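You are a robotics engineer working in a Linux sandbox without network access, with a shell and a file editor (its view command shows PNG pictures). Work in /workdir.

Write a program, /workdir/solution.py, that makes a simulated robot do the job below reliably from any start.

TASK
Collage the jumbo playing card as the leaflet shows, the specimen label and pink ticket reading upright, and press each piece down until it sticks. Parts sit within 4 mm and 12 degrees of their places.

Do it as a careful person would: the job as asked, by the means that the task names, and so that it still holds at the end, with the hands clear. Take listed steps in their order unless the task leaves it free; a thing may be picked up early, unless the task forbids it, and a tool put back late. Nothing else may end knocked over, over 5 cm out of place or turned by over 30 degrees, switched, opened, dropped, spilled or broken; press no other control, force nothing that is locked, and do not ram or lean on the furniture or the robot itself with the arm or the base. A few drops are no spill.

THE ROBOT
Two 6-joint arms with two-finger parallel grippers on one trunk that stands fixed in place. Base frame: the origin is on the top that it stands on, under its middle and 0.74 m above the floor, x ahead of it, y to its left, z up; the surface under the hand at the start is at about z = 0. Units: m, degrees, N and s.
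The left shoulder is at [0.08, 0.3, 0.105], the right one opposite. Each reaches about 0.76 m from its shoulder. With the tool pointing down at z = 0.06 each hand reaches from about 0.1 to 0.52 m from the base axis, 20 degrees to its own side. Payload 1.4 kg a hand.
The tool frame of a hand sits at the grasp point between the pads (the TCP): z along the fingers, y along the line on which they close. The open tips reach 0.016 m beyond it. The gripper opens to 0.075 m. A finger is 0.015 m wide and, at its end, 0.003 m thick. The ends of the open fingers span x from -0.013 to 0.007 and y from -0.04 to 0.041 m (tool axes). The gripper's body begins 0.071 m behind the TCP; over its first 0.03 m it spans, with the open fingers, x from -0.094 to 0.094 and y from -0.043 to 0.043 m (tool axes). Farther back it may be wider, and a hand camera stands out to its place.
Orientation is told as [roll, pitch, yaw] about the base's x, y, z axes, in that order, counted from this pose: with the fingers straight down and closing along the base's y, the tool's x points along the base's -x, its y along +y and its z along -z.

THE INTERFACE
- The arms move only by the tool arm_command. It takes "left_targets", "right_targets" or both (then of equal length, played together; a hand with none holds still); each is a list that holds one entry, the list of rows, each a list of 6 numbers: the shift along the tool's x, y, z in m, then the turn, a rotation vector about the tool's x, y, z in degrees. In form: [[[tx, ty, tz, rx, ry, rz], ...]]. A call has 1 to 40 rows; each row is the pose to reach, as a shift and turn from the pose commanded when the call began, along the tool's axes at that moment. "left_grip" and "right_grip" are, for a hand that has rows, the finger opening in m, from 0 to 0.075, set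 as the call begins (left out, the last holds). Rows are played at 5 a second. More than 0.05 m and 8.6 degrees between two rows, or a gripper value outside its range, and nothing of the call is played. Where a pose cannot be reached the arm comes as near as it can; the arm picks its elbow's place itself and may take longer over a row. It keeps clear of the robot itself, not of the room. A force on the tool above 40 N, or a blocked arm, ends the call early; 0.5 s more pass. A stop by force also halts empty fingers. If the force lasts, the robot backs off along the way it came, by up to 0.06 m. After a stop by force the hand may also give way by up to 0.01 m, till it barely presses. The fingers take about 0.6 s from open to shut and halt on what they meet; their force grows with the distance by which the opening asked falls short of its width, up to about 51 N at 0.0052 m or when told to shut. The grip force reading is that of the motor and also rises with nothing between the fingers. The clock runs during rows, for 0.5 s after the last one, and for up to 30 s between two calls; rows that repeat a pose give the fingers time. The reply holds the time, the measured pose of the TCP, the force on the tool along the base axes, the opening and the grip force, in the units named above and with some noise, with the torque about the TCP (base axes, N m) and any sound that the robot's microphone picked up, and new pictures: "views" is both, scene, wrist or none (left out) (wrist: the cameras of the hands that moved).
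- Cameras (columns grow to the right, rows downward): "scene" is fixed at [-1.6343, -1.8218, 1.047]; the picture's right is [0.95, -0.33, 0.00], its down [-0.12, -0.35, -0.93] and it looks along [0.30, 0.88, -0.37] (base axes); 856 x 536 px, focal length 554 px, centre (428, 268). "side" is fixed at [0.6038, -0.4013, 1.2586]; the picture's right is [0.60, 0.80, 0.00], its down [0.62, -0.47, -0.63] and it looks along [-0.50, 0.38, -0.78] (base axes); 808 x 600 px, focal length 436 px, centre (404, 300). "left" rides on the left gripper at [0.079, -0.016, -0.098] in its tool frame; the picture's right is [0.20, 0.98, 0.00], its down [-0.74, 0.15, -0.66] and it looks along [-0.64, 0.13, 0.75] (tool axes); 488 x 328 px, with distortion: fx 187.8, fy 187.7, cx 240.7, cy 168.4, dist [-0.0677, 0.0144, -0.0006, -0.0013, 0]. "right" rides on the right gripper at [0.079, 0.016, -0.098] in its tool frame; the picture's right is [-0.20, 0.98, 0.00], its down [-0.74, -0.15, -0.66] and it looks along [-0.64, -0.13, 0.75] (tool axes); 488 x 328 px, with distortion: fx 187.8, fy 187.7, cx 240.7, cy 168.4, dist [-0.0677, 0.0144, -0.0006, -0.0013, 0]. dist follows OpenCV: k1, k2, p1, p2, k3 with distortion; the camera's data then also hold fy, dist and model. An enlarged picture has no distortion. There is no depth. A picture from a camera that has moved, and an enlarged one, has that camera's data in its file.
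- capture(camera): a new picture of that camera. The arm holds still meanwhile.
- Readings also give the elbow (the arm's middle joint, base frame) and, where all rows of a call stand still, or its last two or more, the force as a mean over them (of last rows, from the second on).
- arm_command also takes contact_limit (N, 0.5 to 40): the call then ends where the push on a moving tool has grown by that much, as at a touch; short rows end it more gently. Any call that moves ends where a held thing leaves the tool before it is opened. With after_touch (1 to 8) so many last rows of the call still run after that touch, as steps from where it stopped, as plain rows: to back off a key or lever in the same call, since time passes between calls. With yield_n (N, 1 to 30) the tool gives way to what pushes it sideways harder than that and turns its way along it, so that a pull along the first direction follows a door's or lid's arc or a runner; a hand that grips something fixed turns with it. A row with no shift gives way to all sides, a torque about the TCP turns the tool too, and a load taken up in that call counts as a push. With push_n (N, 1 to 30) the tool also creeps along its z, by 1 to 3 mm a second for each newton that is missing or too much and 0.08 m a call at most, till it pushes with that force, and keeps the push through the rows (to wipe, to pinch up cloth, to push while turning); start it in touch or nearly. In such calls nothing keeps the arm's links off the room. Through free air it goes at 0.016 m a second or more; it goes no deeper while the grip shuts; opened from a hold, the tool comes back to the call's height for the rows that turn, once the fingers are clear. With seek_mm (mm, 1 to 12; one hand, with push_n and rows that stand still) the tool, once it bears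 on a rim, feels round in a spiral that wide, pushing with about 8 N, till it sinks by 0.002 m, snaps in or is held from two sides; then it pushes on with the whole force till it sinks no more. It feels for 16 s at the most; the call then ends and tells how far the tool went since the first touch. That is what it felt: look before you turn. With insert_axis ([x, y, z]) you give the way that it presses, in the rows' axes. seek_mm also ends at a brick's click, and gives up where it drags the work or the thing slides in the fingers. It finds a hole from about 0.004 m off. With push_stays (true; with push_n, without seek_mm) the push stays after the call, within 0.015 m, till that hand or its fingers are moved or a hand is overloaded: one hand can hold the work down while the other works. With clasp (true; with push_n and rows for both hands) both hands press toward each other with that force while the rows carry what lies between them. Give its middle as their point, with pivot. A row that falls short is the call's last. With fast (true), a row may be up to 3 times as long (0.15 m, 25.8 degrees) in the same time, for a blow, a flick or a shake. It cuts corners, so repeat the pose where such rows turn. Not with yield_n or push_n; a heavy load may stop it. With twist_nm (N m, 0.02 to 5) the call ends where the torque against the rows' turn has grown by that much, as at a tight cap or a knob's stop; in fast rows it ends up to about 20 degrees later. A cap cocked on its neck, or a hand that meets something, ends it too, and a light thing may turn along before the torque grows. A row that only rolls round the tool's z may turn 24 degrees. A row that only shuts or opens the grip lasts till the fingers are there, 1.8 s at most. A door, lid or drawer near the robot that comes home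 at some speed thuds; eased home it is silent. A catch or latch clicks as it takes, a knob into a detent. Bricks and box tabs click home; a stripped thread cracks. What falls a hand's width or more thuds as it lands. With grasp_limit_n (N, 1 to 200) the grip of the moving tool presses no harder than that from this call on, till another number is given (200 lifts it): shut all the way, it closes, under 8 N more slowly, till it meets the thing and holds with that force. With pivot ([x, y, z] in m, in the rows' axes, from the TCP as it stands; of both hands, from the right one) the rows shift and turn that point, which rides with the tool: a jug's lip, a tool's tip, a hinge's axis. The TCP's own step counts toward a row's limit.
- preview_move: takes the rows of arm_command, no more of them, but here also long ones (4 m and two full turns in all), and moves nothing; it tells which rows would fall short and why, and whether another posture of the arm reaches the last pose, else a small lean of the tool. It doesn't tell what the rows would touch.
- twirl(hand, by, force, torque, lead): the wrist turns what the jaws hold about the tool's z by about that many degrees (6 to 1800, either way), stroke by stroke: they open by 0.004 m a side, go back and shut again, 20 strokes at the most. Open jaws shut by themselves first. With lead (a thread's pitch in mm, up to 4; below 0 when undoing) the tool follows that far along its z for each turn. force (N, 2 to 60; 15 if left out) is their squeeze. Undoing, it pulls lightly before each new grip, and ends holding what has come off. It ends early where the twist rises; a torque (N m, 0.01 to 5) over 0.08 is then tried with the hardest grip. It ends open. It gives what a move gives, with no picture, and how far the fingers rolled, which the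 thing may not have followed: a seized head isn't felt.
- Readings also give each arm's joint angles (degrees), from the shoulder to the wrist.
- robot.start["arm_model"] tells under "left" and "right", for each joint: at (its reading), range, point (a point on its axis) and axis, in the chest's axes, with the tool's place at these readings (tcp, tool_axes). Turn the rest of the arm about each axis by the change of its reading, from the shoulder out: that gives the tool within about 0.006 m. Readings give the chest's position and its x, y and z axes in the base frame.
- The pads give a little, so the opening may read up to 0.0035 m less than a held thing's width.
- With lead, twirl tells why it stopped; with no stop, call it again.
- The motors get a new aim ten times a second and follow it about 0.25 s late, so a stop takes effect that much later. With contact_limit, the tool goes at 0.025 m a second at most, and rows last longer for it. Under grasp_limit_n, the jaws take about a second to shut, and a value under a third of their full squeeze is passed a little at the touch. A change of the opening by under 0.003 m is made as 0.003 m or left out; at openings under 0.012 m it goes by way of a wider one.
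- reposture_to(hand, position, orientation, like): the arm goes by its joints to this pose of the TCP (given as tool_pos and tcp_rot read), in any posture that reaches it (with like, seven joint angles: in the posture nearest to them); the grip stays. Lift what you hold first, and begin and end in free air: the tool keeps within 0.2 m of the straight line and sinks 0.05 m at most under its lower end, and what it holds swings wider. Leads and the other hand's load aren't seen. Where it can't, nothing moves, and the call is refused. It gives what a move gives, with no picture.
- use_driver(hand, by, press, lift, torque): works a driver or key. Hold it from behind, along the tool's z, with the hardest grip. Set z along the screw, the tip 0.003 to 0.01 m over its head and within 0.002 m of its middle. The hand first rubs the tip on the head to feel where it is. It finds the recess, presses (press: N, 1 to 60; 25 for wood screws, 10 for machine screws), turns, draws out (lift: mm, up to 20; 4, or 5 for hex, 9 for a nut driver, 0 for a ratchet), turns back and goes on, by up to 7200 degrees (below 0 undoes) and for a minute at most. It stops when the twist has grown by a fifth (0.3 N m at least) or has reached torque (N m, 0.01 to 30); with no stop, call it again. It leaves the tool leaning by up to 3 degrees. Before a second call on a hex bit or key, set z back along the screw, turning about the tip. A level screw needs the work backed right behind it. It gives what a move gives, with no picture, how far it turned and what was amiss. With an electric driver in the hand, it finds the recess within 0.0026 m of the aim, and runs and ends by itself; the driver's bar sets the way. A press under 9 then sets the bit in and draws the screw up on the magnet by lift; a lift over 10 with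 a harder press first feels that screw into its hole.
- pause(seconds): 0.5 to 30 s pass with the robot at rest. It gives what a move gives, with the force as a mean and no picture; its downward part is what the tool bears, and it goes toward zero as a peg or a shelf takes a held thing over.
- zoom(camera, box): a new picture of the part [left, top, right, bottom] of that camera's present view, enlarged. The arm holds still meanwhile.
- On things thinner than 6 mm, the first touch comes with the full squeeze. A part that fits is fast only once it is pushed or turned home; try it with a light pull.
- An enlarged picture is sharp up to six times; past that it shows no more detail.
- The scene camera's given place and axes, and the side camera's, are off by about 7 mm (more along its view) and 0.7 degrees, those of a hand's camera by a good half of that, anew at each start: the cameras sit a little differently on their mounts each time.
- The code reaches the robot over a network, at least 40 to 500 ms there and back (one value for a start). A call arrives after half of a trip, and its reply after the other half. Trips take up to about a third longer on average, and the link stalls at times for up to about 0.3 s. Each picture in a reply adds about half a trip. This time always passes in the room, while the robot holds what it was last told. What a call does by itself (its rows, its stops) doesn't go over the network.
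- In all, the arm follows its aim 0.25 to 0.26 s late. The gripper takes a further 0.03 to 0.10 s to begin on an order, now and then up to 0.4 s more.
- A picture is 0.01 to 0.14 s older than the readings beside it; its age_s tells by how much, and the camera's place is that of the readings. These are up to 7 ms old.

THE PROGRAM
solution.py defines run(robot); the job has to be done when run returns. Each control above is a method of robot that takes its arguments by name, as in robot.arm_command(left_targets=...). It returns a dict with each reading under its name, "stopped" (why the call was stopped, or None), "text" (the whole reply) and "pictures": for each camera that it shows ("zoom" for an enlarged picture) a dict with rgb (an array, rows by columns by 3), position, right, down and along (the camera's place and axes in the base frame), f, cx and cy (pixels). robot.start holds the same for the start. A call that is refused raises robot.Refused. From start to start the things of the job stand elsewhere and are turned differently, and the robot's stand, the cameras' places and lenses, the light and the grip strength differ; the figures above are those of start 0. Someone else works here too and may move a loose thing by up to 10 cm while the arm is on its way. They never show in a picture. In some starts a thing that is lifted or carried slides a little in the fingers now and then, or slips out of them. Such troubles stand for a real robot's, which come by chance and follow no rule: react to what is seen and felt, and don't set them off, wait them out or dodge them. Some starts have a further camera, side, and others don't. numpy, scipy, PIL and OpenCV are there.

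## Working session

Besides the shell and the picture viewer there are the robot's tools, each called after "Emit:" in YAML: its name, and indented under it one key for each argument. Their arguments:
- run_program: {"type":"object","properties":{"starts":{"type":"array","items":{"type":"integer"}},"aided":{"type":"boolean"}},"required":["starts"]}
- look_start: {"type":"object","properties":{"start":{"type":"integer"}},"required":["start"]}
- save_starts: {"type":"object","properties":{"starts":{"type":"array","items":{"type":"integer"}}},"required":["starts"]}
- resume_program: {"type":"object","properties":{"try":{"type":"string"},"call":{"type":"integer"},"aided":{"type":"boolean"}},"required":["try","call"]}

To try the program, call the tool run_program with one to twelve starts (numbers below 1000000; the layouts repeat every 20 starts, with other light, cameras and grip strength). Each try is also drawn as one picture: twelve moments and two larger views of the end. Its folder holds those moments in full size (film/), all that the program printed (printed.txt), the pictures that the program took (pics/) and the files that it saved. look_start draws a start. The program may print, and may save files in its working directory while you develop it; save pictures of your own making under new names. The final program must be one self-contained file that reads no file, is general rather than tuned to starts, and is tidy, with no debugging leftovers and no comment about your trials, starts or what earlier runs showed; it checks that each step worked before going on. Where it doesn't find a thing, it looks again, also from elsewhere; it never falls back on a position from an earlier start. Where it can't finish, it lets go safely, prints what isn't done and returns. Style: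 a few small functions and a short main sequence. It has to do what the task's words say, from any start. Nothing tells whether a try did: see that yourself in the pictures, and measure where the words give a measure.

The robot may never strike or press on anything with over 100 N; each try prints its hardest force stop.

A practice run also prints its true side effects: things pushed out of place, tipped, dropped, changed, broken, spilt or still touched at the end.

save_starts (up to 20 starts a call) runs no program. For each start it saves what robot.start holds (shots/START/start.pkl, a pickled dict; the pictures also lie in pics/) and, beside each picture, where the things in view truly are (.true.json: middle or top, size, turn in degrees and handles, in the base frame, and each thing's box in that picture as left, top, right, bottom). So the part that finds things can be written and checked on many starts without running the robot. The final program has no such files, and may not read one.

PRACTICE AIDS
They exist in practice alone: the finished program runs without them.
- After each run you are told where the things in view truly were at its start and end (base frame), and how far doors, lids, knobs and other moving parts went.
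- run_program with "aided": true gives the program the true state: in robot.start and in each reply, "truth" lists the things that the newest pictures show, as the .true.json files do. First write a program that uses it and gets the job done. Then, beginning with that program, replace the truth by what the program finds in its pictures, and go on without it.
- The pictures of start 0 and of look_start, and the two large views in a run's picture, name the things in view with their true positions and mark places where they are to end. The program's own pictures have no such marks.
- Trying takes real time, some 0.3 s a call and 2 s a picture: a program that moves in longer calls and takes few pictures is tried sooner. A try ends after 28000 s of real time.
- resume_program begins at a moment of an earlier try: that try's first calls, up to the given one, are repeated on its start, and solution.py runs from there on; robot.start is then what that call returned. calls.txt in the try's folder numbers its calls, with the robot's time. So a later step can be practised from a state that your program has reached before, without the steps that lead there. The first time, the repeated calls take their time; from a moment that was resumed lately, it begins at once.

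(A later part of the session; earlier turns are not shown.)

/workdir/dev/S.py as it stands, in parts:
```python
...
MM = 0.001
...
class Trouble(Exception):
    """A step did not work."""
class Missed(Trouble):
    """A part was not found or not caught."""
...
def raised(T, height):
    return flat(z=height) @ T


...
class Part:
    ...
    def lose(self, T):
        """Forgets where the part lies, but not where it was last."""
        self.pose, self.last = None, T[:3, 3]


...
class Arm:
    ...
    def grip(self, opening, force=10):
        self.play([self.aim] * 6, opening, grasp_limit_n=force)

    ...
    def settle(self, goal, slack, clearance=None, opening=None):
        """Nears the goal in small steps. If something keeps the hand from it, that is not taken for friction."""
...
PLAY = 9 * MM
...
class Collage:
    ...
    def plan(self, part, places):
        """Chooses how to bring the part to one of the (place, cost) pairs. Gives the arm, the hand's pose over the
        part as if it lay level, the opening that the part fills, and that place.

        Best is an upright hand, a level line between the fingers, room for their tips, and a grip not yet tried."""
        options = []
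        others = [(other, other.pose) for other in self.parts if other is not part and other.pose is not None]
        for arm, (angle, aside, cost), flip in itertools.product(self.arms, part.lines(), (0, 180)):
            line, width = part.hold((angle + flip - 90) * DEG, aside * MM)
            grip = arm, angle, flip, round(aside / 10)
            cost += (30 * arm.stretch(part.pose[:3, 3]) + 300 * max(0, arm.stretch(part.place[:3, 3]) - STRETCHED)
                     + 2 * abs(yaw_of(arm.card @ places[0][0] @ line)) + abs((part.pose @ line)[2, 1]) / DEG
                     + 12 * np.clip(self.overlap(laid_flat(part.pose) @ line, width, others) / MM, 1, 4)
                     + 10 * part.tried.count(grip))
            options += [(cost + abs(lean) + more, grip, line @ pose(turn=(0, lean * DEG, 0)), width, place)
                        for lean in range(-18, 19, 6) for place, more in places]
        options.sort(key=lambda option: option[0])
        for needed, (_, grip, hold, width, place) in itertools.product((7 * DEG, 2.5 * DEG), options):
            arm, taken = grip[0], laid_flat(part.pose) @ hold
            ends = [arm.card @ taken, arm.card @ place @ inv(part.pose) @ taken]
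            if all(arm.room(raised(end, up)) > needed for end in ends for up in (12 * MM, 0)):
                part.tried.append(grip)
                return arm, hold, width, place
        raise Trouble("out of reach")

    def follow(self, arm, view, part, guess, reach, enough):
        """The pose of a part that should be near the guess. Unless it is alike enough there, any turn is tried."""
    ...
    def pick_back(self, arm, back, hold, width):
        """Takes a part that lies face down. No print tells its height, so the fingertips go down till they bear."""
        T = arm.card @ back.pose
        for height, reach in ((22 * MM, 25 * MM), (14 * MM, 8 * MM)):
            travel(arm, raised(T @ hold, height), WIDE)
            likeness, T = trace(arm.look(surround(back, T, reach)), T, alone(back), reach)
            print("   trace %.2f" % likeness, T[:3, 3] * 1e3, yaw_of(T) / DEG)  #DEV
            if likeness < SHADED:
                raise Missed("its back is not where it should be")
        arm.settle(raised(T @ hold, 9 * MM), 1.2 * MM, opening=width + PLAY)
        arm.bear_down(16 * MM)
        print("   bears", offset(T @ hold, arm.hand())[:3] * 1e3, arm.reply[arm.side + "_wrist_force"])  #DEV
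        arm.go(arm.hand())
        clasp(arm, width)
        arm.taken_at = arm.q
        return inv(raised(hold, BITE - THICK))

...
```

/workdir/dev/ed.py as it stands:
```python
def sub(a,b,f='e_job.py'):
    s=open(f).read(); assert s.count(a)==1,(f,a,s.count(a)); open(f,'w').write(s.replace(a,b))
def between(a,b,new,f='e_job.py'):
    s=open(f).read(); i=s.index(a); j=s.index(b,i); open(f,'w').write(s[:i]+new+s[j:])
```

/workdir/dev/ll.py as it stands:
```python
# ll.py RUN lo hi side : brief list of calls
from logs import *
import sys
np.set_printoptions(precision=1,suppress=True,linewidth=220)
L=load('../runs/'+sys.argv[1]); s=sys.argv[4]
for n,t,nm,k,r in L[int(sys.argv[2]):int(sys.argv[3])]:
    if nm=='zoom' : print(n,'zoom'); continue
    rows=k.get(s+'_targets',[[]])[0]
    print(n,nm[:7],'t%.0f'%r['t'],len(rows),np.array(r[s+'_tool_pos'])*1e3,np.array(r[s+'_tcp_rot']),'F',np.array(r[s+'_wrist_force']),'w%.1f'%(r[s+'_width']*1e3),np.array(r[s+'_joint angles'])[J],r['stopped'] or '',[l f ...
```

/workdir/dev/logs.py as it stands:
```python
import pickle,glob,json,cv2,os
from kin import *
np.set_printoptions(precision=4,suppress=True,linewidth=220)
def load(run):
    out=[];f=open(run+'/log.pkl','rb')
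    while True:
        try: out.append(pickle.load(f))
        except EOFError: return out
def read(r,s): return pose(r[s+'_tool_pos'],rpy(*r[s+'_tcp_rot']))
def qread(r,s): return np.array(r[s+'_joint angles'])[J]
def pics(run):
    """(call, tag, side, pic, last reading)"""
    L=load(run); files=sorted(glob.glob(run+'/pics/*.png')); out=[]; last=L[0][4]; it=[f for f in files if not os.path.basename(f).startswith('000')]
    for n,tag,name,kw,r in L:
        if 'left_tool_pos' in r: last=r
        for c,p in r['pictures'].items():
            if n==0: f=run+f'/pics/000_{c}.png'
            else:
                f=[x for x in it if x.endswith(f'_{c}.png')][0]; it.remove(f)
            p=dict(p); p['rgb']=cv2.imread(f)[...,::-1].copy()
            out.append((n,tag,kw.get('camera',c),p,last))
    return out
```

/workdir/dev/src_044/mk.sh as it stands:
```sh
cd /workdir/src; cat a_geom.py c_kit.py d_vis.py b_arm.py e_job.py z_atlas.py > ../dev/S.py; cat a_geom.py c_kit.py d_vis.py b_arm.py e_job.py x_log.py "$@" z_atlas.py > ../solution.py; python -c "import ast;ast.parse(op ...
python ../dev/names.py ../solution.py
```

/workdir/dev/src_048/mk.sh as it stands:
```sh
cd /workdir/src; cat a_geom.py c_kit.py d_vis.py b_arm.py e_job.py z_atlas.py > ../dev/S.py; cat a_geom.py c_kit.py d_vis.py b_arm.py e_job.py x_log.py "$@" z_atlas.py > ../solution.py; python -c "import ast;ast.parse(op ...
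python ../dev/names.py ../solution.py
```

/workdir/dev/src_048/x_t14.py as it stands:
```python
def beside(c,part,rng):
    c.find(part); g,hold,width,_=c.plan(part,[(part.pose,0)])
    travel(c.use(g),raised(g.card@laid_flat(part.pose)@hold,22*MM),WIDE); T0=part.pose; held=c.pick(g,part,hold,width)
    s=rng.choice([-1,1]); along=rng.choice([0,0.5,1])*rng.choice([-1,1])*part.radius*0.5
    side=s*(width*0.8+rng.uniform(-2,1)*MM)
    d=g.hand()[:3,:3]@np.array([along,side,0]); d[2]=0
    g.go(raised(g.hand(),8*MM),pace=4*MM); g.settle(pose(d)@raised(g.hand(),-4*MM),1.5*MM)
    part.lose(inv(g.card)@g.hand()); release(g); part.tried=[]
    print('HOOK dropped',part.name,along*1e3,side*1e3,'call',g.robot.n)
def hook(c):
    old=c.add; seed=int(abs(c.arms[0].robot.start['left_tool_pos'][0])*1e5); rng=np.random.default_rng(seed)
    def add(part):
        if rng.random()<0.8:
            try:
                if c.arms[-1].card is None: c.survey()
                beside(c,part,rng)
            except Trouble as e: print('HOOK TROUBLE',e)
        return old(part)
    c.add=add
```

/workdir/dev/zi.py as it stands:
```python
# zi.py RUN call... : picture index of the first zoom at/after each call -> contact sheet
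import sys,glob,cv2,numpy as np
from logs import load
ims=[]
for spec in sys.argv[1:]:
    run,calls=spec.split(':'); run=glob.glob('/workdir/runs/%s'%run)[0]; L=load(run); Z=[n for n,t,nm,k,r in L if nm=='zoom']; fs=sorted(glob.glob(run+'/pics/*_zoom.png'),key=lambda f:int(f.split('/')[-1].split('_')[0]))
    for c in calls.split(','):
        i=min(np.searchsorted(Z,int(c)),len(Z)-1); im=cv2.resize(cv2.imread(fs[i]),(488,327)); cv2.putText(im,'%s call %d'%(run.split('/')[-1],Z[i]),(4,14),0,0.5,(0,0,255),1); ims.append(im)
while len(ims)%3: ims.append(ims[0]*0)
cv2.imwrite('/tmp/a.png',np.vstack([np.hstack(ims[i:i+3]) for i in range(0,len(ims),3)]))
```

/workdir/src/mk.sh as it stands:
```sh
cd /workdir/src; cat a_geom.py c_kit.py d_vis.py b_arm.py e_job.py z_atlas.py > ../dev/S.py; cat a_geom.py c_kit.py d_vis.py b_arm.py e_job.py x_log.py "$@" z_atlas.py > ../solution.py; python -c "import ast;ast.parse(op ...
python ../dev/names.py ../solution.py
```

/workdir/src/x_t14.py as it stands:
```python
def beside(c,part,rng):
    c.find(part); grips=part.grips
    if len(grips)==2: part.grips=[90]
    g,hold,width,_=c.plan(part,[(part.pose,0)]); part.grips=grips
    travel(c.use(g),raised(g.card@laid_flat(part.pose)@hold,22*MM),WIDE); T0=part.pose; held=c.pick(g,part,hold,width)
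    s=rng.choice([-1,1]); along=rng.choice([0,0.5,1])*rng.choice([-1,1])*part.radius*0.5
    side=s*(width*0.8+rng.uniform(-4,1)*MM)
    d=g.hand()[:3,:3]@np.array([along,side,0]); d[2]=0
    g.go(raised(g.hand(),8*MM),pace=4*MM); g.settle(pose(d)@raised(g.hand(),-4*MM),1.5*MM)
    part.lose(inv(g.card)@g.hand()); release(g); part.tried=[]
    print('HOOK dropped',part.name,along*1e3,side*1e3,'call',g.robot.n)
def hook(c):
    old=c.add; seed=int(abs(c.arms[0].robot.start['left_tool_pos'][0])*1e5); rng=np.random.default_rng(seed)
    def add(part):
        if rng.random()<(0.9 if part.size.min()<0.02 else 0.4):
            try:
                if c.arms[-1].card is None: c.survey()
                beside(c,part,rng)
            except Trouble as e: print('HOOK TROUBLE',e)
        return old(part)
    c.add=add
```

```bash
cd /workdir/runs; sed -n 96,106p 050_start2/dbg.txt | cut -c1-140; echo; sed -n 623,630p 050_start5/dbg.txt | cut -c1-140; echo; sed -n 123,130p 050_start7/dbg.txt | cut -c1-140;  sed -n 498,530p 050_start7/dbg.txt | cut -c1-140; echo; sed -n 341,372p 050_start5/dbg.txt | cut -c1-200; cd ../dev; python zi.py 050_start7:283,311,339,1211,1249,1299 050_start5:1180,1210,1444
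```

```text
left_torque: [-0.05, 0.06, 0.05]
left_width: 0.0228
left_gripper_force: 0.1
left_joint
lace border: out of reach
TROUBLE lace border out of reach call 167
lace border: out of reach
TROUBLE lace border out of reach call 172
lace border: out of reach
TROUBLE lace border out of reach call 174
lace border: out of reach

HOOK dropped yellow centre -3.250000000000001 -10.263419149723354 call 1441
  spot yellow centre  0.69 0.43 [ 357.  -302.7   -7.5] -88.7 12.3
  spot yellow centre  0.22 0.94 [ 355.1 -302.    -0.4] -88.9 38.6
yellow centre: out of reach
TROUBLE yellow centre out of reach call 1447
yellow centre: out of reach
TROUBLE yellow centre out of reach call 1447
yellow centre: out of reach

script strip back left [  0.   0. -90.] call 281
   trace 0.57 [376.5 127.6   2. ] 90.0
   trace 0.50 [377.4 127.6   2. ] 90.0
   bears [-0.9 12.1  0.4] [2.5, 1.6, 8.9]
   grip 23.7 15.000000000000004 10.7
script strip: the grip missed
TROUBLE script strip the grip missed call 290
TOPPLE script strip left call 292
HOOK dropped yellow centre 1.6250000000000004 9.129076164104813 call 1208
  spot yellow centre  0.60 0.25 [ 314.2 -339.9    6. ] -36.5 0.2
  spot yellow centre  0.21 0.24 [ 314.2 -339.9    6. ] -36.7 0.3
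  spot yellow centre  0.24 0.25 [ 314.3 -339.9    5.8] -37.3 0.1
  spot yellow centre  0.25 0.24 [ 314.2 -340.     6. ] -39.3 0.2
  spot yellow centre  0.24 0.20 [ 312.8 -329.7    6.7] -179.1 2.6
  spot yellow centre back 0.35 0.26 [ 309.7 -277.3    6. ] 0.0 0.0
  spot yellow centre back 0.33 0.23 [ 310.2 -338.4    6. ] 0.0 0.0
  spot yellow centre  0.55 0.20 [341.6 -53.1   6.5] -27.6 0.2
  spot yellow centre  0.53 0.18 [315.1 -52.3  17.2] -14.6 4.3
  spot yellow centre  0.47 0.19 [315.1 -52.4  17.1] -14.2 4.2
  spot yellow centre  0.28 0.13 [320.5 -52.1   6.3] -27.4 0.2
  spot yellow centre  0.27 0.22 [315.4 -52.2  15.8] -11.7 4.9
  spot yellow centre  0.27 0.29 [354.2 -63.2   6.4] 49.5 0.3
  spot yellow centre back 0.58 0.52 [305.2 -67.1   6. ] 0.0 0.0
  spot yellow centre back 0.50 0.45 [276.3 -69.3   6. ] 0.0 0.0
  spot yellow centre back 0.48 0.43 [276.9 -68.7   6. ] 0.0 0.0
  spot yellow centre  0.65 0.27 [ 311.6 -341.7    8.3] -36.2 0.3
  spot yellow centre back 0.54 0.29 [ 215.3 -206.2    8. ] 0.0 0.0
  spot yellow centre  0.42 0.11 [449.1 177.5   7.4] 70.7 5.0
  spot yellow centre back 0.52 0.35 [281.4 137.1   8. ] 0.0 0.0
  spot yellow centre  0.84 0.94 [ 310.9 -331.7    3.1] -82.8 21.0
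yellow centre right [ 16.9  -2.7 161.2] call 1247 
   again 0.18 0.25   like 0.25yellow centre: it is not where it should be
TROUBLE yellow centre it is not where it should be call 1250
TOPPLE yellow centre right call 1250
   bears [-0.2 -4.2 -4.9] [-0.9, -0.4, 2.6]
  spot yellow centre  0.61 0.27 [ 314.5 -338.9    6. ] -35.7 0.1
  spot yellow centre  0.21 0.27 [ 314.5 -339.     6. ] -35.8 0.0
  spot yellow centre  0.20 0.18 [ 298.8 -283.2    5.4] -72.7 0.4
  spot yellow centre  0.25 0.26 [ 314.9 -338.8    6. ] -31.6 0.5
  spot yellow centre  0.25 0.26 [ 314.8 -338.9    6.2] -32.8 0.4
  spot yellow centre  0.25 0.24 [ 315.5 -338.7    5.8] -29.0 0.2

HOOK dropped leaf 6.25 6.85023065660282 call 825
  spot leaf  0.85 0.98 [ 255.1 -143.2    0.6] -93.2 22.5
leaf right [ 0.  0. 90.] call 830 
   like 0.97   loose [ 254.9 -141.1   -0.2] -93.1 tilt 10.3 moved [-0.2  2.1 -0.8]
   like 0.98   loose [ 255.5 -141.1   -0.6] -93.9 tilt 13.0 moved [ 0.6 -0.  -0.4]
   pick gap [ 0.8  0.2 -9. ]
   like 0.97   loose [ 255.4 -140.7   -0.6] -94.2 tilt 13.0 moved [-0.1  0.5 -0.1]
   pick gap [-0.5  0.8 -0.2]
   grip 24.0 25.0 11.4
   like 0.97   both 0.94 card moved [-3.2 -0.9  1.5] fix [ 4.6 -0.8  0.2] held [-0.3 -0.1  3.3] [ -4.2 -13.8 -90.8] lift 10.6 gap [ -4.   -1.7 -12.4]
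   like 0.96   both 0.96 card moved [0.1 0.2 0. ] fix [ 0.2 -0.1  0.1] held [-0.3 -0.1  3.3] [ -4.2 -13.9 -90.8] lift 10.6 gap [-0.4  0.6 -6.4]
   like 0.96   both 0.96 card moved [-0.6 -0.1  0.1] fix [ 0.2  0.1 -0.1] held [-0.3 -0.1  3.3] [ -4.2 -13.8 -90.8] lift 10.6 gap [-0.1  0.5 -0.7]
   like 0.98   both 0.97 card moved [ 0.6 -0.5 -0.1] fix [-0.3 -0.1  0. ] 
   CHECK leaf [-2.3  4.3  0.9] [-0.1 -0.1  0.9]
leaf: it lies askew
TROUBLE leaf it lies askew call 853
leaf right [  0.   0. 180.] call 853 
   like 0.98   loose [345.6 -33.3   9.9] -78.6 tilt 0.1 moved [0.1 4.5 1. ]
   like 0.98   loose [345.6 -32.5   9.8] -78.6 tilt 0.0 moved [ 0.   0.8 -0.1]
   pick gap [ 0.2  1.7 -8.9]
   like 0.98   loose [345.4 -32.5   9.7] -78.6 tilt 0.0 moved [-0.3 -0.  -0.1]
   pick gap [-1.   0.2 -1.4]
   grip 11.1 12.0 12.4
   like 0.96   both 0.17 leaf: the card is not where it lay
TROUBLE leaf the card is not where it lay call 869
  spot playing card  0.76 0.93 [364.2 -30.1  -0.2] -90.4 0.7
card left [363.1 -30.5   0. ] -90.40610310262346 error [1.2 0.9 0.4]
  spot playing card  0.80 0.92 [362.  -21.7   0.5] -87.4 0.6
card right [361.3 -21.    0. ] -87.4418400023775 error [ 1.4  5.  -0.3]
  spot leaf  0.76 0.98 [346.8 -38.1   9.5] -79.7 7.3
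leaf left [0. 0. 0.] call 890 
   like 0.98   loose [347.8 -48.7   9.6] -81.7 tilt 0.0 moved [ 0.  -1.9  0.1]
```

View /tmp/a.png

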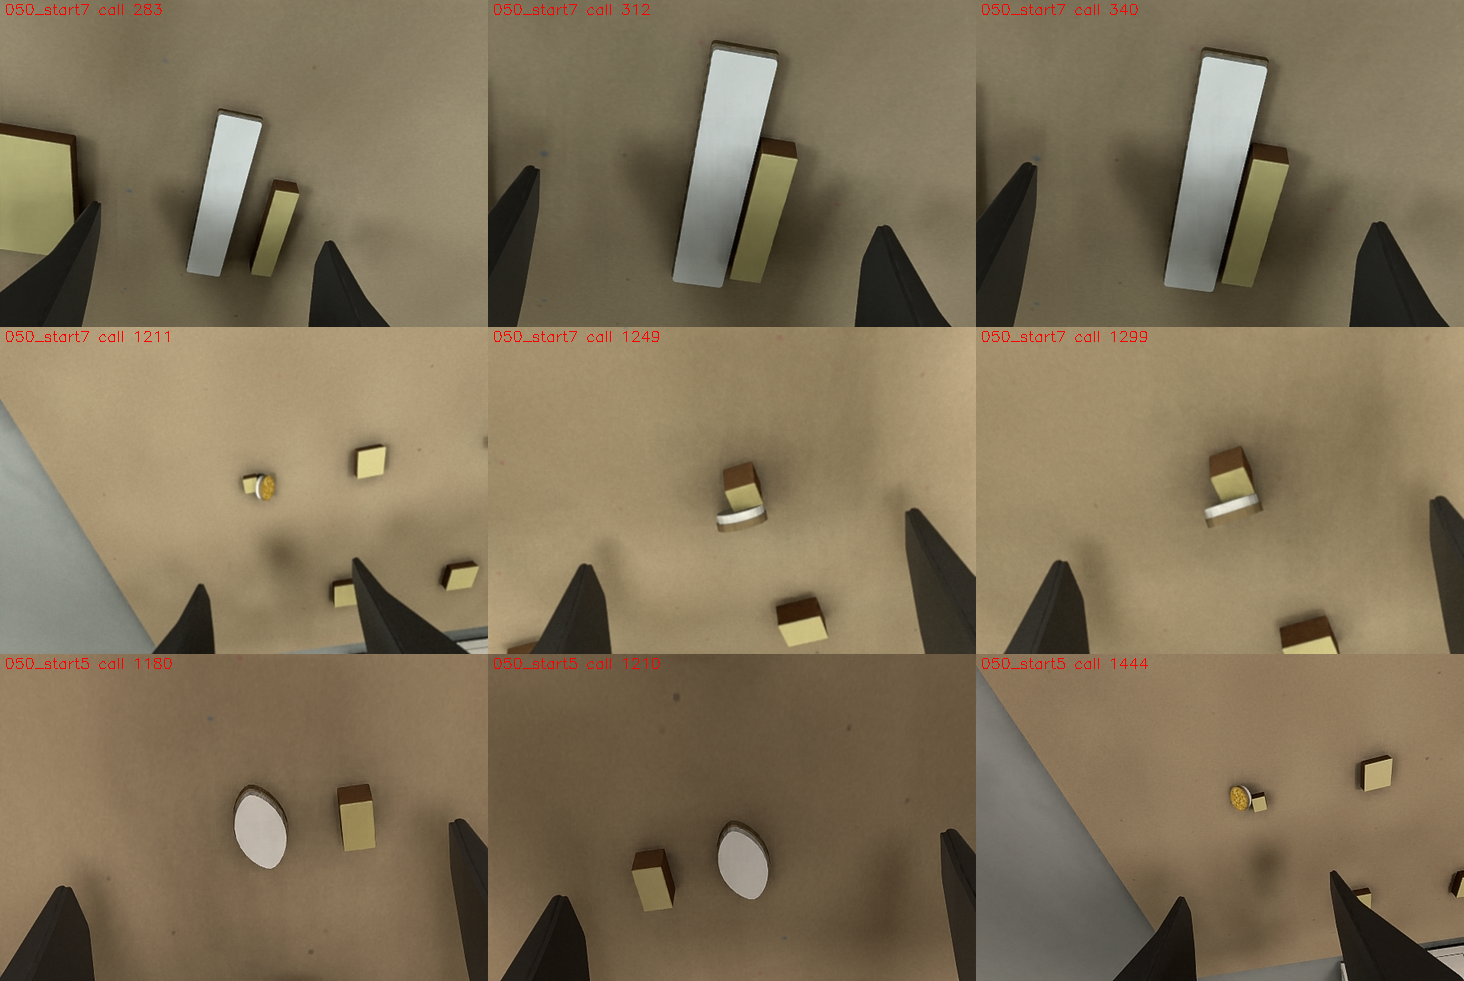

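```bash
cd /workdir/runs; grep -n -A8 "^CUT" 050_start2/dbg.txt | head -14 | cut -c1-200; cd ../dev; python ll.py 050_start2 163 183 left | cut -c1-260
```

```text
92:CUT None t: 408.2
93-left_tool_pos: [0.1783, 0.2856, 0.0436]
94-left_tcp_rot: [1.9, 3.7, 7.9]
95-left_wrist_force: [-0.2, 0.7, 1.9]
96-left_torque: [-0.05, 0.06, 0.05]
97-left_width: 0.0228
98-left_gripper_force: 0.1
99-left_joint
100-lace border: out of reach
163 arm_com t402 26 [201.6 316.6  56.2] [ 4.   0.2 88.5] F [ 0.1 -0.4 -0.2] w74.9 [-21.6 -21.1 137.6  67.3  91.4  67. ]  ["left joints allow a turn about the tool's z of: [80.0, -30.0]"]
164 arm_com t403 4 [202.1 317.1  47.4] [ 4.1  0.2 88.5] F [ 0.8 -1.3  0.5] w74.9 [-21.6 -20.3 139.1  65.   91.4  66.9]  ["left joints allow a turn about the tool's z of: [80.0, -30.0]"]
165 zoom
166 arm_com t408 34 [178.3 285.6  43.6] [1.9 3.7 7.9] F [-0.2  0.7  1.9] w22.8 [  4.1 -18.1 139.3  62.8  91.1  12. ]  ["left hand out of reach, approached as far as the arm can: row 16 (row 16: the arm would meet the robot's body; short by 0.001 m and 7.0 degr
167 arm_com t410 6 [174.2 285.6  66.4] [2.1 4.9 7.5] F [-1.5  0.8 -1.5] w22.8 [  4.3 -19.3 135.   69.5  91.1  11.8]  ["left joints allow a turn about the tool's z of: [0.0, -110.0]"]
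168 arm_com t412 6 [174.7 285.8  95.7] [2.1 4.8 7.5] F [-0.5  0.9 -0.9] w22.8 [  4.3 -20.2 128.9  76.5  91.1  11.8]  ["left joints allow a turn about the tool's z of: [150.0, -120.0]"]
169 repostu t413 0 [175.1 285.4 111.1] [2.1 4.8 7.5] F [-0.4 -0.2 -1.9] w22.8 [  4.3 -20.4 125.4  80.1  91.1  11.8]  
170 arm_com t415 6 [172.9 285.8 112.4] [2.2 5.4 7.6] F [-1.8  0.7 -1.3] w31.7 [  4.3 -20.3 125.3  80.8  91.1  11.8]  ["left joints allow a turn about the tool's z of: [120.0, -90.0]"]
171 arm_com t417 6 [174.7 285.3 126.1] [2.1 4.8 7.7] F [-0.9  0.2 -0.6] w31.7 [  4.2 -20.4 122.1  83.5  91.   11.8]  ["left joints allow a turn about the tool's z of: [100.0, -70.0]"]
172 arm_com t422 6 [174.7 285.2 126.2] [2.1 4.8 7.5] F [0.3 0.8 0.4] w40.9 [  4.3 -20.4 122.1  83.5  91.   11.8]  ["left joints allow a turn about the tool's z of: [100.0, -70.0]"]
173 arm_com t424 6 [175.  286.6 139.9] [1.6 2.8 7.2] F [ 1.7  1.1 -0.4] w40.9 [  3.9 -22.  119.4  85.6  91.   11.1]  ["left joints allow a turn about the tool's z of: [80.0, -50.0]"]
174 arm_com t428 6 [175.  286.2 140.1] [1.6 2.8 7.3] F [ 0.1  1.4 -0.8] w49.8 [  4.  -22.  119.4  85.7  91.   11.3]  ["left joints allow a turn about the tool's z of: [80.0, -50.0]"]
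175 arm_com t430 6 [175.  287.3 155.2] [-0.1 -5.7  6.8] F [ 0.9  0.8 -0.7] w49.8 [  3.7 -29.3 118.5  85.2  90.9  10.5]  ["left joints allow a turn about the tool's z of: [80.0, -60.0]"]
176 arm_com t435 6 [175.  287.  155.2] [-0.2 -5.7  7.1] F [-0.1  1.   0.1] w58.7 [  3.7 -29.3 118.5  85.2  90.9  10.7]  ["left joints allow a turn about the tool's z of: [80.0, -60.0]"]
177 arm_com t437 6 [174.2 288.1 169.5] [ -1.3 -11.9   7.1] F [ 0.2 -0.4 -0.7] w58.7 [  3.2 -34.1 116.9  85.3  90.8  10.1]  ["left joints allow a turn about the tool's z of: [80.0, -60.0]"]
178 arm_com t442 6 [174.2 288.1 169.5] [ -1.3 -11.9   7.1] F [ 1.  -0.3  0.5] w67.7 [  3.2 -34.1 116.9  85.2  90.8  10.1]  ["left joints allow a turn about the tool's z of: [80.0, -60.0]"]
179 arm_com t444 6 [172.7 288.9 182.6] [ -2.4 -17.9   7. ] F [ 0.1  0.5 -1.7] w67.7 [  2.9 -38.8 115.7  85.   90.6   9.4]  ["left joints allow a turn about the tool's z of: [80.0, -60.0]"]
180 arm_com t448 6 [172.8 289.3 182.7] [ -2.4 -17.9   7.3] F [ 0.  -1.2  0.1] w74.9 [  2.7 -38.8 115.7  85.   90.6   9.5]  ["left joints allow a turn about the tool's z of: [80.0, -60.0]"]
181 arm_com t450 6 [172.1 290.6 197. ] [ -3.1 -22.4   7.4] F [ 0.6  0.7 -0.3] w74.9 [  2.2 -41.4 113.4  85.3  90.5   8.8]  ["left joints allow a turn about the tool's z of: [60.0, -50.0]"]
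182 arm_com t462 16 [299.9 439.2 118.1] [-0.6  3.9  0.4] F [-1.2  0.5 -0.7] w74.9 [-25.5  13.1  92.3  78.4  91.1 -25.1]  ["left joints allow a turn about the tool's z of: [90.0, -150.0]"]
```

```bash
cd /workdir/dev; python ll.py 050_start7 281 291 left | cut -c1-130; python ll.py 050_start5 1178 1188 right | cut -c1-130; sed -n 508,513p ../runs/050_start5/dbg.txt;  python ll.py 050_start7 309 318 left | cut -c1-130;
```

```text
281 arm_com t496 6 [376.4 126.2  57. ] [-1.   1.2 -0.1] F [ 2.1 -0.8  0.3] w74.9 [25.2 30.4 81.7 68.6 88.6 25. ]  ["left joints al
282 arm_com t497 4 [377.6 126.5  47.6] [-1.2  0.8  0. ] F [-0.7  0.9 -0.1] w74.9 [25.  30.4 83.7 66.1 88.6 25. ]  ["left joints al
283 zoom
284 arm_com t499 4 [374.8 127.9  38.4] [-1.1  1.   0. ] F [ 1.  -0.6 -0.2] w74.9 [25.  30.4 85.9 64.2 88.6 25. ]  ["left joints al
285 zoom
286 arm_com t501 4 [376.8 128.   34.2] [-1.2  0.8 -0.3] F [ 1.8 -0.9  0.7] w54.1 [24.9 30.8 86.2 63.2 88.6 24.6]  ["left joints al
287 arm_com t504 13 [375.8 139.4  25.9] [0.9 1.1 0. ] F [2.5 1.6 8.9] w24.3 [24.2 31.1 87.8 62.5 90.4 24.2]  ["left joints allow a
288 arm_com t505 4 [376.3 140.8  26.7] [1.1 1.  0.1] F [ 2.9 -1.7  0.9] w24.0 [24.1 31.  87.7 62.7 90.6 24.1]  ["left joints allow
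289 arm_com t512 6 [376.3 140.9  26.8] [1.1 1.  0.3] F [ 2.3 -0.5  1.6] w23.7 [24.1 31.  87.8 62.6 90.6 24.4]  ["left joints allow
290 arm_com t514 6 [376.1 141.5  27. ] [1.3 0.9 0.3] F [2.6 0.1 1.1] w32.6 [24.1 30.9 87.8 62.7 90.8 24.3]  ["left joints allow a 
1178 arm_com t2634 18 [ 339.8 -155.3   63. ] [  4.   -1.1 -65. ] F [ 1.7  2.  -0.4] w75.0 [ 19.7   7.6 110.6  57.7  90.8  84.7]  [
1179 arm_com t2635 4 [ 338.4 -155.2   51.8] [  3.8  -1.2 -64.9] F [-0.8  0.6 -1.3] w75.0 [ 19.9   8.2 112.6  55.3  90.8  84.7]  ["
1180 zoom
1181 arm_com t2638 4 [ 338.8 -154.    44.2] [  3.9  -1.1 -65.6] F [-0.7  0.8  0. ] w75.0 [ 20.    8.7 113.9  53.5  90.8  85.5]  ["
1182 zoom
1183 arm_com t2640 4 [ 338.7 -152.7   40.5] [  4.4  -1.2 -65.3] F [-1.   0.1  0.3] w57.9 [ 20.3   8.7 114.8  52.1  90.9  85.6]  ["
1184 arm_com t2643 13 [ 346.3 -149.2   35. ] [  6.7  -1.  -65.5] F [-1.3  0.2  8.9] w20.4 [ 20.3   8.9 116.1  48.3  90.5  85.7]  [
1185 arm_com t2645 4 [ 346.7 -149.2   36.4] [  6.8  -1.  -65.5] F [ 0.  -0.4  2.9] w20.4 [ 20.2   8.7 116.   48.4  90.5  85.7]  ["
1186 arm_com t2648 6 [ 349.6 -148.6   37.1] [  7.6  -1.  -65.6] F [ 1.1 -0.1 -0.1] w0.0 [ 20.1   8.7 116.   47.7  90.5  85.7]  ["r
1187 arm_com t2650 6 [ 348.6 -148.3   37. ] [  7.4  -1.  -65.6] F [ 1.  -0.2  0. ] w9.9 [ 20.2   8.7 116.   47.9  90.5  85.7]  ["r
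wing back right [  -0.   -0. -180.] call 1178
   trace 0.82 [ 339.5 -153.3    2. ] 114.54545454545455
   trace 0.80 [ 339.1 -152.4    2. ] 114.54545454545455
   bears [8.5 4.1 4.1] [-1.3, 0.2, 8.9]
   grip 0.0 12.0 0.1
wing: the grip missed
309 arm_com t551 6 [377.2 136.6  55. ] [-1.2  1.1 -0.2] F [ 1.3 -0.9 -0.1] w74.9 [23.7 29.5 83.5 67.5 88.4 23.5]  ["left joints al
310 zoom
311 arm_com t552 4 [374.6 134.5  47.5] [-1.   0.8  0.1] F [-0.8  0.1  0.3] w74.9 [24.2 29.1 85.7 65.5 88.8 24.3]  ["left joints al
312 zoom
313 arm_com t554 4 [374.  135.1  42.4] [-1.2  0.7 -0.3] F [-0.4 -0.5  0.3] w57.0 [24.1 29.1 86.9 64.1 88.6 23.9]  ["left joints al
314 arm_com t557 13 [373.9 139.8  26. ] [ 0.   0.9 -0.2] F [1.3 0.  5.6] w25.0 [24.  30.2 89.1 61.5 89.7 23.8]  ["left joints allo
315 arm_com t558 4 [373.6 141.1  26.5] [ 0.2  1.  -0.1] F [-0.7  1.6 -0.3] w24.6 [23.9 30.1 89.1 61.7 89.8 23.8]  ["left joints al
316 arm_com t565 6 [373.9 141.   26.5] [0.2 0.9 0.1] F [ 0.8 -0.6 -0.5] w23.7 [23.9 30.1 89.1 61.7 89.8 24. ]  ["left joints allow
317 arm_com t567 6 [373.9 141.2  26.6] [0.3 0.8 0.1] F [ 1.2 -0.2 -0.2] w32.6 [23.9 30.1 89.1 61.7 89.9 24. ]  ["left joints allow
```

```bash
cd /workdir/src; PYTHONPATH=../dev python - <<'E'
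from ed import *
sub("""        arm.settle(raised(T @ hold, 9 * MM), 1.2 * MM, opening=width + PLAY)
""","""        arm.grip(width + PLAY)
        arm.settle(raised(T @ hold, 9 * MM), 1.2 * MM)
""")
sub("""                return arm, hold, width, place
        raise Trouble("out of reach")
""","""                return arm, hold, width, place
        part.lose(part.pose)
        raise Missed("no grip on it is within reach")
""")
E
sed -i 's/rng=np.random.default_rng(seed)/rng=np.random.default_rng(seed+1)/; s/(0.9 if part.size.min()<0.02 else 0.4)/(0 if part.name=="yellow centre" else 0.9 if part.size.min()<0.02 else 0.3)/' x_t14.py; sh mk.sh x_t14.py
```

```text
(no output)
```

Emit:
run_program:
  starts: [2,10,13,16]

```text
start 2: the program ran to its end; ended at 1840 s after 1038 calls; force stops 0; side effects: none; picture: runs/051_start2/film.png
truly, at the start (base frame, m): sky panel middle [0.385, 0.26, 0.02], turned -90.0 degrees; blue script strip middle [0.385, 0.35, 0.02], turned -90.0 degrees; lace border middle [0.215, 0.285, 0.02], turned -90.0 degrees; specimen label middle [0.28, 0.26, 0.02], turned -90.0 degrees; finch cutout middle [0.4, -0.004, 0.02], turned -90.0 degrees; large cornflower middle [0.4, -0.085, 0.02], turned -90.0 degrees; leaf cutout middle [0.215, -0.005, 0.02], turned -90.0 degrees; leaf cutout middle [0.215, -0.075, 0.02], turned -90.0 degrees; bird number label middle [0.24, 0.4, 0.02], turned 0.0 degrees; small white flower middle [0.31, -0.075, 0.02], turned -90.0 degrees; king of clubs card middle [0.315, 0.12, 0.011], turned -90.0 degrees; collage project board middle [0.315, 0.12, 0.009], turned -90.0 degrees; collage leaflet middle [0.581, 0.107, 0.133], turned -89.0 degrees
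truly, at the end (base frame, m): sky panel middle [0.328, 0.111, 0.014], turned -90.0 degrees; blue script strip middle [0.32, 0.15, 0.014], turned -90.0 degrees; lace border middle [0.26, 0.12, 0.014], turned -90.0 degrees; specimen label middle [0.276, 0.141, 0.014], turned -90.0 degrees; pink ticket middle [0.276, 0.105, 0.014], turned -90.0 degrees; finch cutout middle [0.353, 0.111, 0.018], turned -90.0 degrees; large cornflower middle [0.317, 0.111, 0.018], turned -90.0 degrees; leaf cutout middle [0.293, 0.125, 0.018], turned -100.0 degrees; leaf cutout middle [0.293, 0.097, 0.018], turned -83.0 degrees; bird number label middle [0.332, 0.152, 0.018], turned 0.0 degrees; wing cutout middle [0.352, 0.11, 0.022], turned -50.0 degrees; small white flower middle [0.317, 0.111, 0.022], turned -90.0 degrees; yellow flower center middle [0.317, 0.11, 0.026], turned -90.0 degrees; king of clubs card middle [0.315, 0.119, 0.011], turned -90.0 degrees; collage project board middle [0.315, 0.12, 0.009], turned -90.0 degrees; collage leaflet middle [0.585, 0.11, 0.133], turned -89.0 degrees

start 10: the program ran to its end; ended at 1544 s after 869 calls; force stops 0; side effects: none; picture: runs/051_start10/film.png
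truly, at the start (base frame, m): sky panel middle [0.385, 0.21, 0.02], turned -90.0 degrees; blue script strip middle [0.385, 0.3, 0.02], turned -90.0 degrees; finch cutout middle [0.4, -0.054, 0.02], turned -90.0 degrees; large cornflower middle [0.4, -0.135, 0.02], turned -90.0 degrees; king of clubs card middle [0.315, 0.07, 0.011], turned -90.0 degrees; collage project board middle [0.315, 0.07, 0.009], turned -90.0 degrees; collage leaflet middle [0.585, 0.07, 0.133], turned -90.0 degrees; grooved wall middle [0.44, -0.264, -0.167], turned 90.0 degrees; theater project board middle [0.51, 0.07, -0.205], turned -90.0 degrees
truly, at the end (base frame, m): sky panel middle [0.319, 0.062, 0.014], turned -91.0 degrees; blue script strip middle [0.312, 0.101, 0.014], turned -91.0 degrees; finch cutout middle [0.388, -0.057, 0.02], turned -91.0 degrees; large cornflower middle [0.386, -0.137, 0.02], turned -91.0 degrees; leaf cutout middle [0.208, 0.067, 0.012], turned 178.0 degrees; yellow flower center middle [0.295, -0.19, 0.02], turned -91.0 degrees; grooved wall middle [0.44, -0.264, -0.167], turned 90.0 degrees; collage project board middle [0.306, 0.07, 0.009], turned -92.0 degrees; king of clubs card middle [0.306, 0.069, 0.011], turned -92.0 degrees

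start 13: the program ran to its end; ended at 1957 s after 1032 calls; force stops 0; side effects: none; picture: runs/051_start13/film.png
truly, at the start (base frame, m): sky panel middle [0.435, 0.11, 0.02], turned -90.0 degrees; blue script strip middle [0.435, 0.2, 0.02], turned -90.0 degrees; lace border middle [0.265, 0.135, 0.02], turned -90.0 degrees; specimen label middle [0.33, 0.11, 0.02], turned -90.0 degrees; pink ticket middle [0.33, 0.19, 0.02], turned -90.0 degrees; finch cutout middle [0.45, -0.154, 0.02], turned -90.0 degrees; large cornflower middle [0.45, -0.235, 0.02], turned -90.0 degrees; wing cutout middle [0.36, -0.155, 0.02], turned -70.0 degrees; small white flower middle [0.36, -0.225, 0.02], turned -90.0 degrees; yellow flower center middle [0.36, -0.29, 0.02], turned -90.0 degrees; king of clubs card middle [0.365, -0.03, 0.011], turned -90.0 degrees; collage project board middle [0.365, -0.03, 0.009], turned -90.0 degrees; collage leaflet middle [0.635, -0.03, 0.133], turned -90.0 degrees
truly, at the end (base frame, m): sky panel middle [0.378, -0.038, 0.014], turned -90.0 degrees; blue script strip middle [0.371, 0.003, 0.014], turned -92.0 degrees; lace border middle [0.309, -0.029, 0.014], turned -90.0 degrees; specimen label middle [0.326, -0.009, 0.014], turned -90.0 degrees; pink ticket middle [0.325, -0.043, 0.014], turned -90.0 degrees; finch cutout middle [0.401, -0.038, 0.018], turned -90.0 degrees; large cornflower middle [0.367, -0.038, 0.018], turned -90.0 degrees; leaf cutout middle [0.344, -0.051, 0.018], turned -79.0 degrees; leaf cutout middle [0.343, -0.024, 0.018], turned -98.0 degrees; bird number label middle [0.381, 0.002, 0.018], turned 0.0 degrees; wing cutout middle [0.4, -0.038, 0.022], turned -50.0 degrees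; small white flower middle [0.366, -0.037, 0.022], turned -90.0 degrees; yellow flower center middle [0.367, -0.037, 0.026], turned -90.0 degrees; king of clubs card middle [0.365, -0.03, 0.011], turned -90.0 degrees; collage project board middle [0.365, -0.03, 0.009], turned -90.0 degrees

start 16: the program ran to its end; ended at 2494 s after 1246 calls; force stops 0; side effects: none; picture: runs/051_start16/film.png
truly, at the start (base frame, m): sky panel middle [0.385, 0.16, 0.02], turned -90.0 degrees; blue script strip middle [0.385, 0.25, 0.02], turned -90.0 degrees; lace border middle [0.215, 0.185, 0.02], turned -90.0 degrees; specimen label middle [0.28, 0.16, 0.02], turned -90.0 degrees; finch cutout middle [0.4, -0.104, 0.02], turned -90.0 degrees; large cornflower middle [0.4, -0.185, 0.02], turned -90.0 degrees; leaf cutout middle [0.215, -0.175, 0.02], turned -90.0 degrees; bird number label middle [0.24, 0.3, 0.02], turned 0.0 degrees; small white flower middle [0.31, -0.175, 0.02], turned -90.0 degrees; king of clubs card middle [0.315, 0.02, 0.011], turned -90.0 degrees; collage project board middle [0.315, 0.02, 0.009], turned -90.0 degrees; collage leaflet middle [0.585, 0.02, 0.133], turned -90.0 degrees
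truly, at the end (base frame, m): sky panel middle [0.328, 0.012, 0.014], turned -90.0 degrees; blue script strip middle [0.32, 0.052, 0.014], turned -90.0 degrees; lace border middle [0.26, 0.021, 0.014], turned -90.0 degrees; specimen label middle [0.277, 0.04, 0.014], turned -92.0 degrees; finch cutout middle [0.4, -0.104, 0.02], turned -90.0 degrees; large cornflower middle [0.4, -0.185, 0.02], turned -90.0 degrees; leaf cutout middle [0.293, 0.025, 0.018], turned -98.0 degrees; bird number label middle [0.24, 0.3, 0.02], turned 0.0 degrees; small white flower middle [0.319, -0.173, 0.022], turned -88.0 degrees; yellow flower center middle [0.31, -0.24, 0.02], turned -90.0 degrees; collage project board middle [0.315, 0.02, 0.009], turned -90.0 degrees; king of clubs card middle [0.315, 0.02, 0.011], turned -90.0 degrees
```

```bash
cd /workdir/runs; for r in 051_start10 051_start16 051_start2 051_start13; do echo "== $r"; grep -n "HOOK\|TROUBLE\|TOPPLE\| back [lr]\|^Not\|^All" $r/dbg.txt | cut -c1-100 | awk '{k=$0; sub(/^[0-9]+:/,"",k); sub(/call [0-9]+/,"",k); if (k!=p) print; p=k}' | grep -v "^$" | head -40; done
```

```text
== 051_start10
21:HOOK dropped sky panel -25.238858928247925 41.09971740694081 call 44
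39:TROUBLE sky panel stopped in row 2 (left hand): the held thing left the tool; the commanded pose 
53:TROUBLE sky panel the grip missed call 122
88:HOOK dropped lace border -20.223748416156685 8.815793965999545 call 221
111:HOOK dropped script strip 8.826451721954866 8.59807512729636 call 277
125:TROUBLE script strip the grip missed call 323
126:TOPPLE script strip left call 325
150:HOOK dropped pink ticket -3.633610463437159 -10.44914403241727 call 384
173:HOOK dropped specimen label -0.0 -10.951593279947216 call 438
207:HOOK dropped leaf 0.0 10.303286683982718 call 505
230:HOOK dropped leaf -3.125 6.384331080833477 call 560
235:TROUBLE leaf out of reach call 568
256:TROUBLE leaf stopped in row 4 (right hand): the held thing left the tool; the commanded pose is 
262:leaf back right [  -0.   -0. -180.] call 621
268:TROUBLE leaf the grip missed call 631
269:TOPPLE leaf right call 633
275:leaf back left [0. 0. 0.] call 650
281:TROUBLE leaf the grip missed call 670
282:TOPPLE leaf right call 674
288:leaf back right [  -0.   -0. -180.] call 691
294:TROUBLE leaf the grip missed call 701
295:TOPPLE leaf right call 703
301:leaf back left [0. 0. 0.] call 720
307:TROUBLE leaf the grip missed call 740
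308:TOPPLE leaf right call 744
313:leaf back right [0. 0. 0.] call 759
319:TROUBLE leaf the grip missed call 769
320:TOPPLE leaf right call 771
326:leaf back left [  -0.   -0. -180.] call 788
340:TROUBLE leaf stopped in row 4 (left hand): the held thing left the tool; the commanded pose is n
345:leaf back right [ 0.  0. 90.] call 821
355:Not done: leaf, cornflower, finch, wing, number label, white flower, yellow centre
== 051_start16
47:HOOK dropped lace border -10.111874208078342 7.99540522160307 call 86
72:HOOK dropped script strip 17.652903443909732 10.195828305274068 call 143
86:TROUBLE script strip the grip missed call 189
87:TOPPLE script strip left call 191
115:HOOK dropped pink ticket -7.267220926874318 -11.097935722061779 call 266
141:HOOK dropped specimen label -9.100137361600648 -8.455426316451163 call 328
169:HOOK dropped leaf 0.0 -5.7882286924385316 call 446
186:   again 0.38 0.21   like 0.38HOOK TROUBLE it is not where it should be
220:TROUBLE leaf it is not to be seen call 573
287:leaf back right [0. 0. 0.] call 741
293:TROUBLE leaf the grip missed call 760
324:TROUBLE leaf it is not to be seen call 844
477:Not done: leaf, cornflower, finch, wing, number label, white flower, yellow centre
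== 051_start2
64:HOOK dropped script strip -0.0 -12.878864643402673 call 114
92:HOOK dropped pink ticket -0.0 10.491322256874858 call 205
117:HOOK dropped specimen label 0.0 -11.019873315509592 call 260
140:HOOK dropped leaf 6.25 10.060666054363212 call 313
154:TROUBLE leaf the grip missed call 360
155:TOPPLE leaf left call 362
170:TROUBLE leaf the grip missed call 416
171:TOPPLE leaf left call 418
198:HOOK dropped leaf 6.25 -8.694026066728073 call 490
212:TROUBLE leaf the grip missed call 539
213:TOPPLE leaf left call 541
228:TROUBLE leaf the grip missed call 596
242:TOPPLE leaf left call 643
267:HOOK dropped cornflower 8.250000000000002 -26.24892235486653 call 715
307:HOOK dropped wing 0.0 -10.541754271439865 call 819
336:HOOK dropped number label -9.962429422585638 9.930812728933011 call 912
388:All pieces are in their places and pressed down.
== 051_start13
21:HOOK dropped sky panel -12.619429464123963 44.887424187115926 call 35
44:HOOK dropped lace border -0.0 6.995261642828408 call 93
113:TROUBLE lace border it is not to be seen call 215
114:TOPPLE lace border left call 216
142:HOOK dropped script strip 0.0 -9.772845258571738 call 299
185:HOOK dropped pink ticket -7.267220926874318 -8.091250731410392 call 380
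205:TROUBLE pink ticket it lies askew call 472
229:HOOK dropped specimen label 0.0 9.706403138533734 call 520
252:HOOK dropped leaf 0.0 8.445270524197909 call 575
275:HOOK dropped leaf 6.25 8.47269081145077 call 624
328:HOOK dropped wing 0.0 -7.616945692070718 call 738
351:HOOK dropped number label 4.981214711292819 -10.257650094069808 call 785
365:TROUBLE number label the grip missed call 831
366:TOPPLE number label left call 833
381:TROUBLE number label the grip missed call 886
382:TOPPLE number label left call 888
434:All pieces are in their places and pressed down.
```

```bash
cd /workdir/runs; sed -n '230,236p;256,295p' 051_start10/dbg.txt | cut -c1-120; grep -n "card moved \[ *-\?[0-9][0-9]\|card moved \[ *-\?[6-9]" 051_start10/dbg.txt | cut -c1-90; echo; sed -n '169,190p;284,296p' 051_start16/dbg.txt | cut -c1-120; cd ../dev; python zi.py 051_start10:563,623,625,652,654,695 051_start16:449,495,744
```

```text
HOOK dropped leaf -3.125 6.384331080833477 call 560
  spot leaf  0.94 0.98 [204.4 -53.5   4.1] -94.1 11.8
leaf right [  0.   0. 180.] call 565 
   again 0.78 0.81   like 0.81   loose [202.5 -47.4  -2.7] 90.7 tilt 8.1 moved [-2.   6.1 -6.8]
leaf: out of reach
TROUBLE leaf out of reach call 568
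leaf right [0. 0. 0.] call 568 to spare
TROUBLE leaf stopped in row 4 (right hand): the held thing left the tool; the commanded pose is now the measured one cal
  spot leaf  0.27 0.49 [155.3 -77.2   6.6] 87.1 0.4
  spot leaf  0.28 0.49 [155.2 -78.7   7. ] 86.9 0.5
  spot leaf  0.26 0.50 [154.7 -93.9   6.5] 87.3 0.3
  spot leaf  0.21 0.26 [206.7 -49.6   8.9] 85.2 2.6
  spot leaf back 0.87 0.82 [189.7 -48.9   6. ] -86.6 0.0
leaf back right [  -0.   -0. -180.] call 621
   trace 0.88 [186.7 -48.5   2. ] -86.57142857142858
   trace 0.87 [186.7 -48.5   2. ] -86.57142857142858
   bears [0.3 0.9 8.5] [-0.3, 2.2, 14.0]
   grip 0.5 12.0 0.0
leaf: the grip missed
TROUBLE leaf the grip missed call 631
TOPPLE leaf right call 633
   bears [ 0.   0.5 -7.3] [-0.8, -0.3, 2.1]
  spot leaf  0.27 0.25 [191.3 -58.2   8.9] 77.2 1.5
  spot leaf  0.21 0.51 [154.6 -78.5   6.6] 86.8 0.8
  spot leaf  0.21 0.32 [205.5 -47.2  11.7] 90.4 3.4
  spot leaf back 0.88 0.82 [188.8 -48.9   6. ] -86.6 0.0
leaf back left [0. 0. 0.] call 650
   trace 0.93 [185.  -60.7   2. ] -83.08502122041918
   trace 0.92 [185.6 -61.2   2. ] -83.08502122041918
   bears [-2.4 -3.5 11.4] [0.3, -3.8, 13.5]
   grip 0.0 12.0 0.0
leaf: the grip missed
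TROUBLE leaf the grip missed call 670
TOPPLE leaf right call 674
   bears [-0.5  1.2 -7.2] [-1.4, -1.0, 0.4]
  spot leaf  0.25 0.03 [189.2 -53.5   7.1] -67.9 0.5
  spot leaf  0.21 0.51 [154.8 -79.1   6.5] 87.0 0.4
  spot leaf  0.21 0.34 [205.5 -47.4  12.1] 89.8 3.4
  spot leaf back 0.86 0.82 [189.3 -48.9   6. ] -83.6 0.0
leaf back right [  -0.   -0. -180.] call 691
   trace 0.89 [185.2 -47.9   2. ] -86.57142857142858
   trace 0.85 [186.2 -48.3   2. ] -86.57142857142858
   bears [-0.7  0.1  8.4] [-0.6, 2.7, 15.0]
   grip 0.0 12.0 0.1
leaf: the grip missed
TROUBLE leaf the grip missed call 701
TOPPLE leaf right call 703

HOOK dropped leaf 0.0 -5.7882286924385316 call 446
  spot leaf  0.54 0.98 [ 213.6 -181.1    7.3] -95.8 5.1
leaf right [  0.   0. 180.] call 451 
   like 0.98   loose [ 214.9 -186.2   11.3] -94.5 tilt 0.0 moved [ 1.3 -5.1  4. ]
   like 0.98   loose [ 214.9 -185.4   11.4] -94.3 tilt 0.0 moved [-0.   0.8  0.1]
   pick gap [-0.  2. -8.]
   like 0.97   loose [ 214.5 -185.2   11.3] -94.3 tilt 0.0 moved [-0.4  0.2 -0.1]
   pick gap [-0.  -0.3  0.6]
   grip 10.9 12.0 16.3
   like 0.98   both 0.97 card moved [-7.8 -3.1  0.2] fix [-2.5  0.1  0.4] held [-0.3  0.3  5.5] [ -0.2  -0.2 179.9] lift
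   like 0.97   both 0.97 card moved [ 0.7 -0.6  0. ] fix [ 0.1 -0.   0. ] held [-0.1  0.3  5.2] [ -0.2  -0.4 180. ] lift
   like 0.97   both 0.97 card moved [-0.4 -0.   0. ] fix [ 0.2  0.  -0.1] held [-0.2  0.3  5.4] [ -0.2  -0.6 179.9] lift
   like 0.98   both 0.97 card moved [ 0.7  0.  -0. ] fix [ 0.1 -0.2  0. ] 
   CHECK leaf [0.8 0.1 0.6] [-0.  -0.2 -0.2]
   press 26 [ 1.5  3.3 14.8] [-0.2 -0.2 -1.8]
   like 0.98   both 0.97 card moved [-0.   0.3  0.2] fix [ 0.1 -0.1  0.1] 
   CHECK leaf [0.7 0.1 0.5] [-0.  -0.  -0.3]
   again 0.38 0.21   like 0.38HOOK TROUBLE it is not where it should be
  spot leaf  0.27 0.48 [ 170.3 -132.8    6.9] 85.8 0.3
  spot leaf  0.29 0.48 [ 168.2 -160.7    6.9] 85.5 0.1
  spot leaf  0.27 0.49 [ 167.2 -173.9    6.5] 86.1 0.2
  spot leaf back 0.25 0.38 [ 150.6 -216.1    6. ] -132.4 0.0
  spot leaf  0.41 0.10 [ 412.3 -180.3    6.3] -50.7 1.1
  spot leaf  0.51 0.00 [ 410.9 -127.4    8. ] 154.3 0.0
  spot leaf back 0.84 0.76 [ 321.7 -170.4    8. ] -84.0 0.0
leaf back right [0. 0. 0.] call 741
   trace 0.52 [ 307.3 -187.     2. ] -78.0
   trace 0.47 [ 308.5 -185.3    2. ] -90.00000000000001
   bears [ 5.9  2.5 -1.5] [1.2, -1.4, 7.2]
   grip 18.5 12.0 7.0
leaf: the grip missed
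TROUBLE leaf the grip missed call 760
  spot leaf  0.21 0.28 [ 319.5 -168.9   12.1] 97.0 3.1
  spot leaf  0.21 0.25 [ 321.4 -169.2    6.1] 97.6 1.7
  spot leaf back 0.39 0.31 [ 318.9 -174.9    6. ] -90.0 0.0
```

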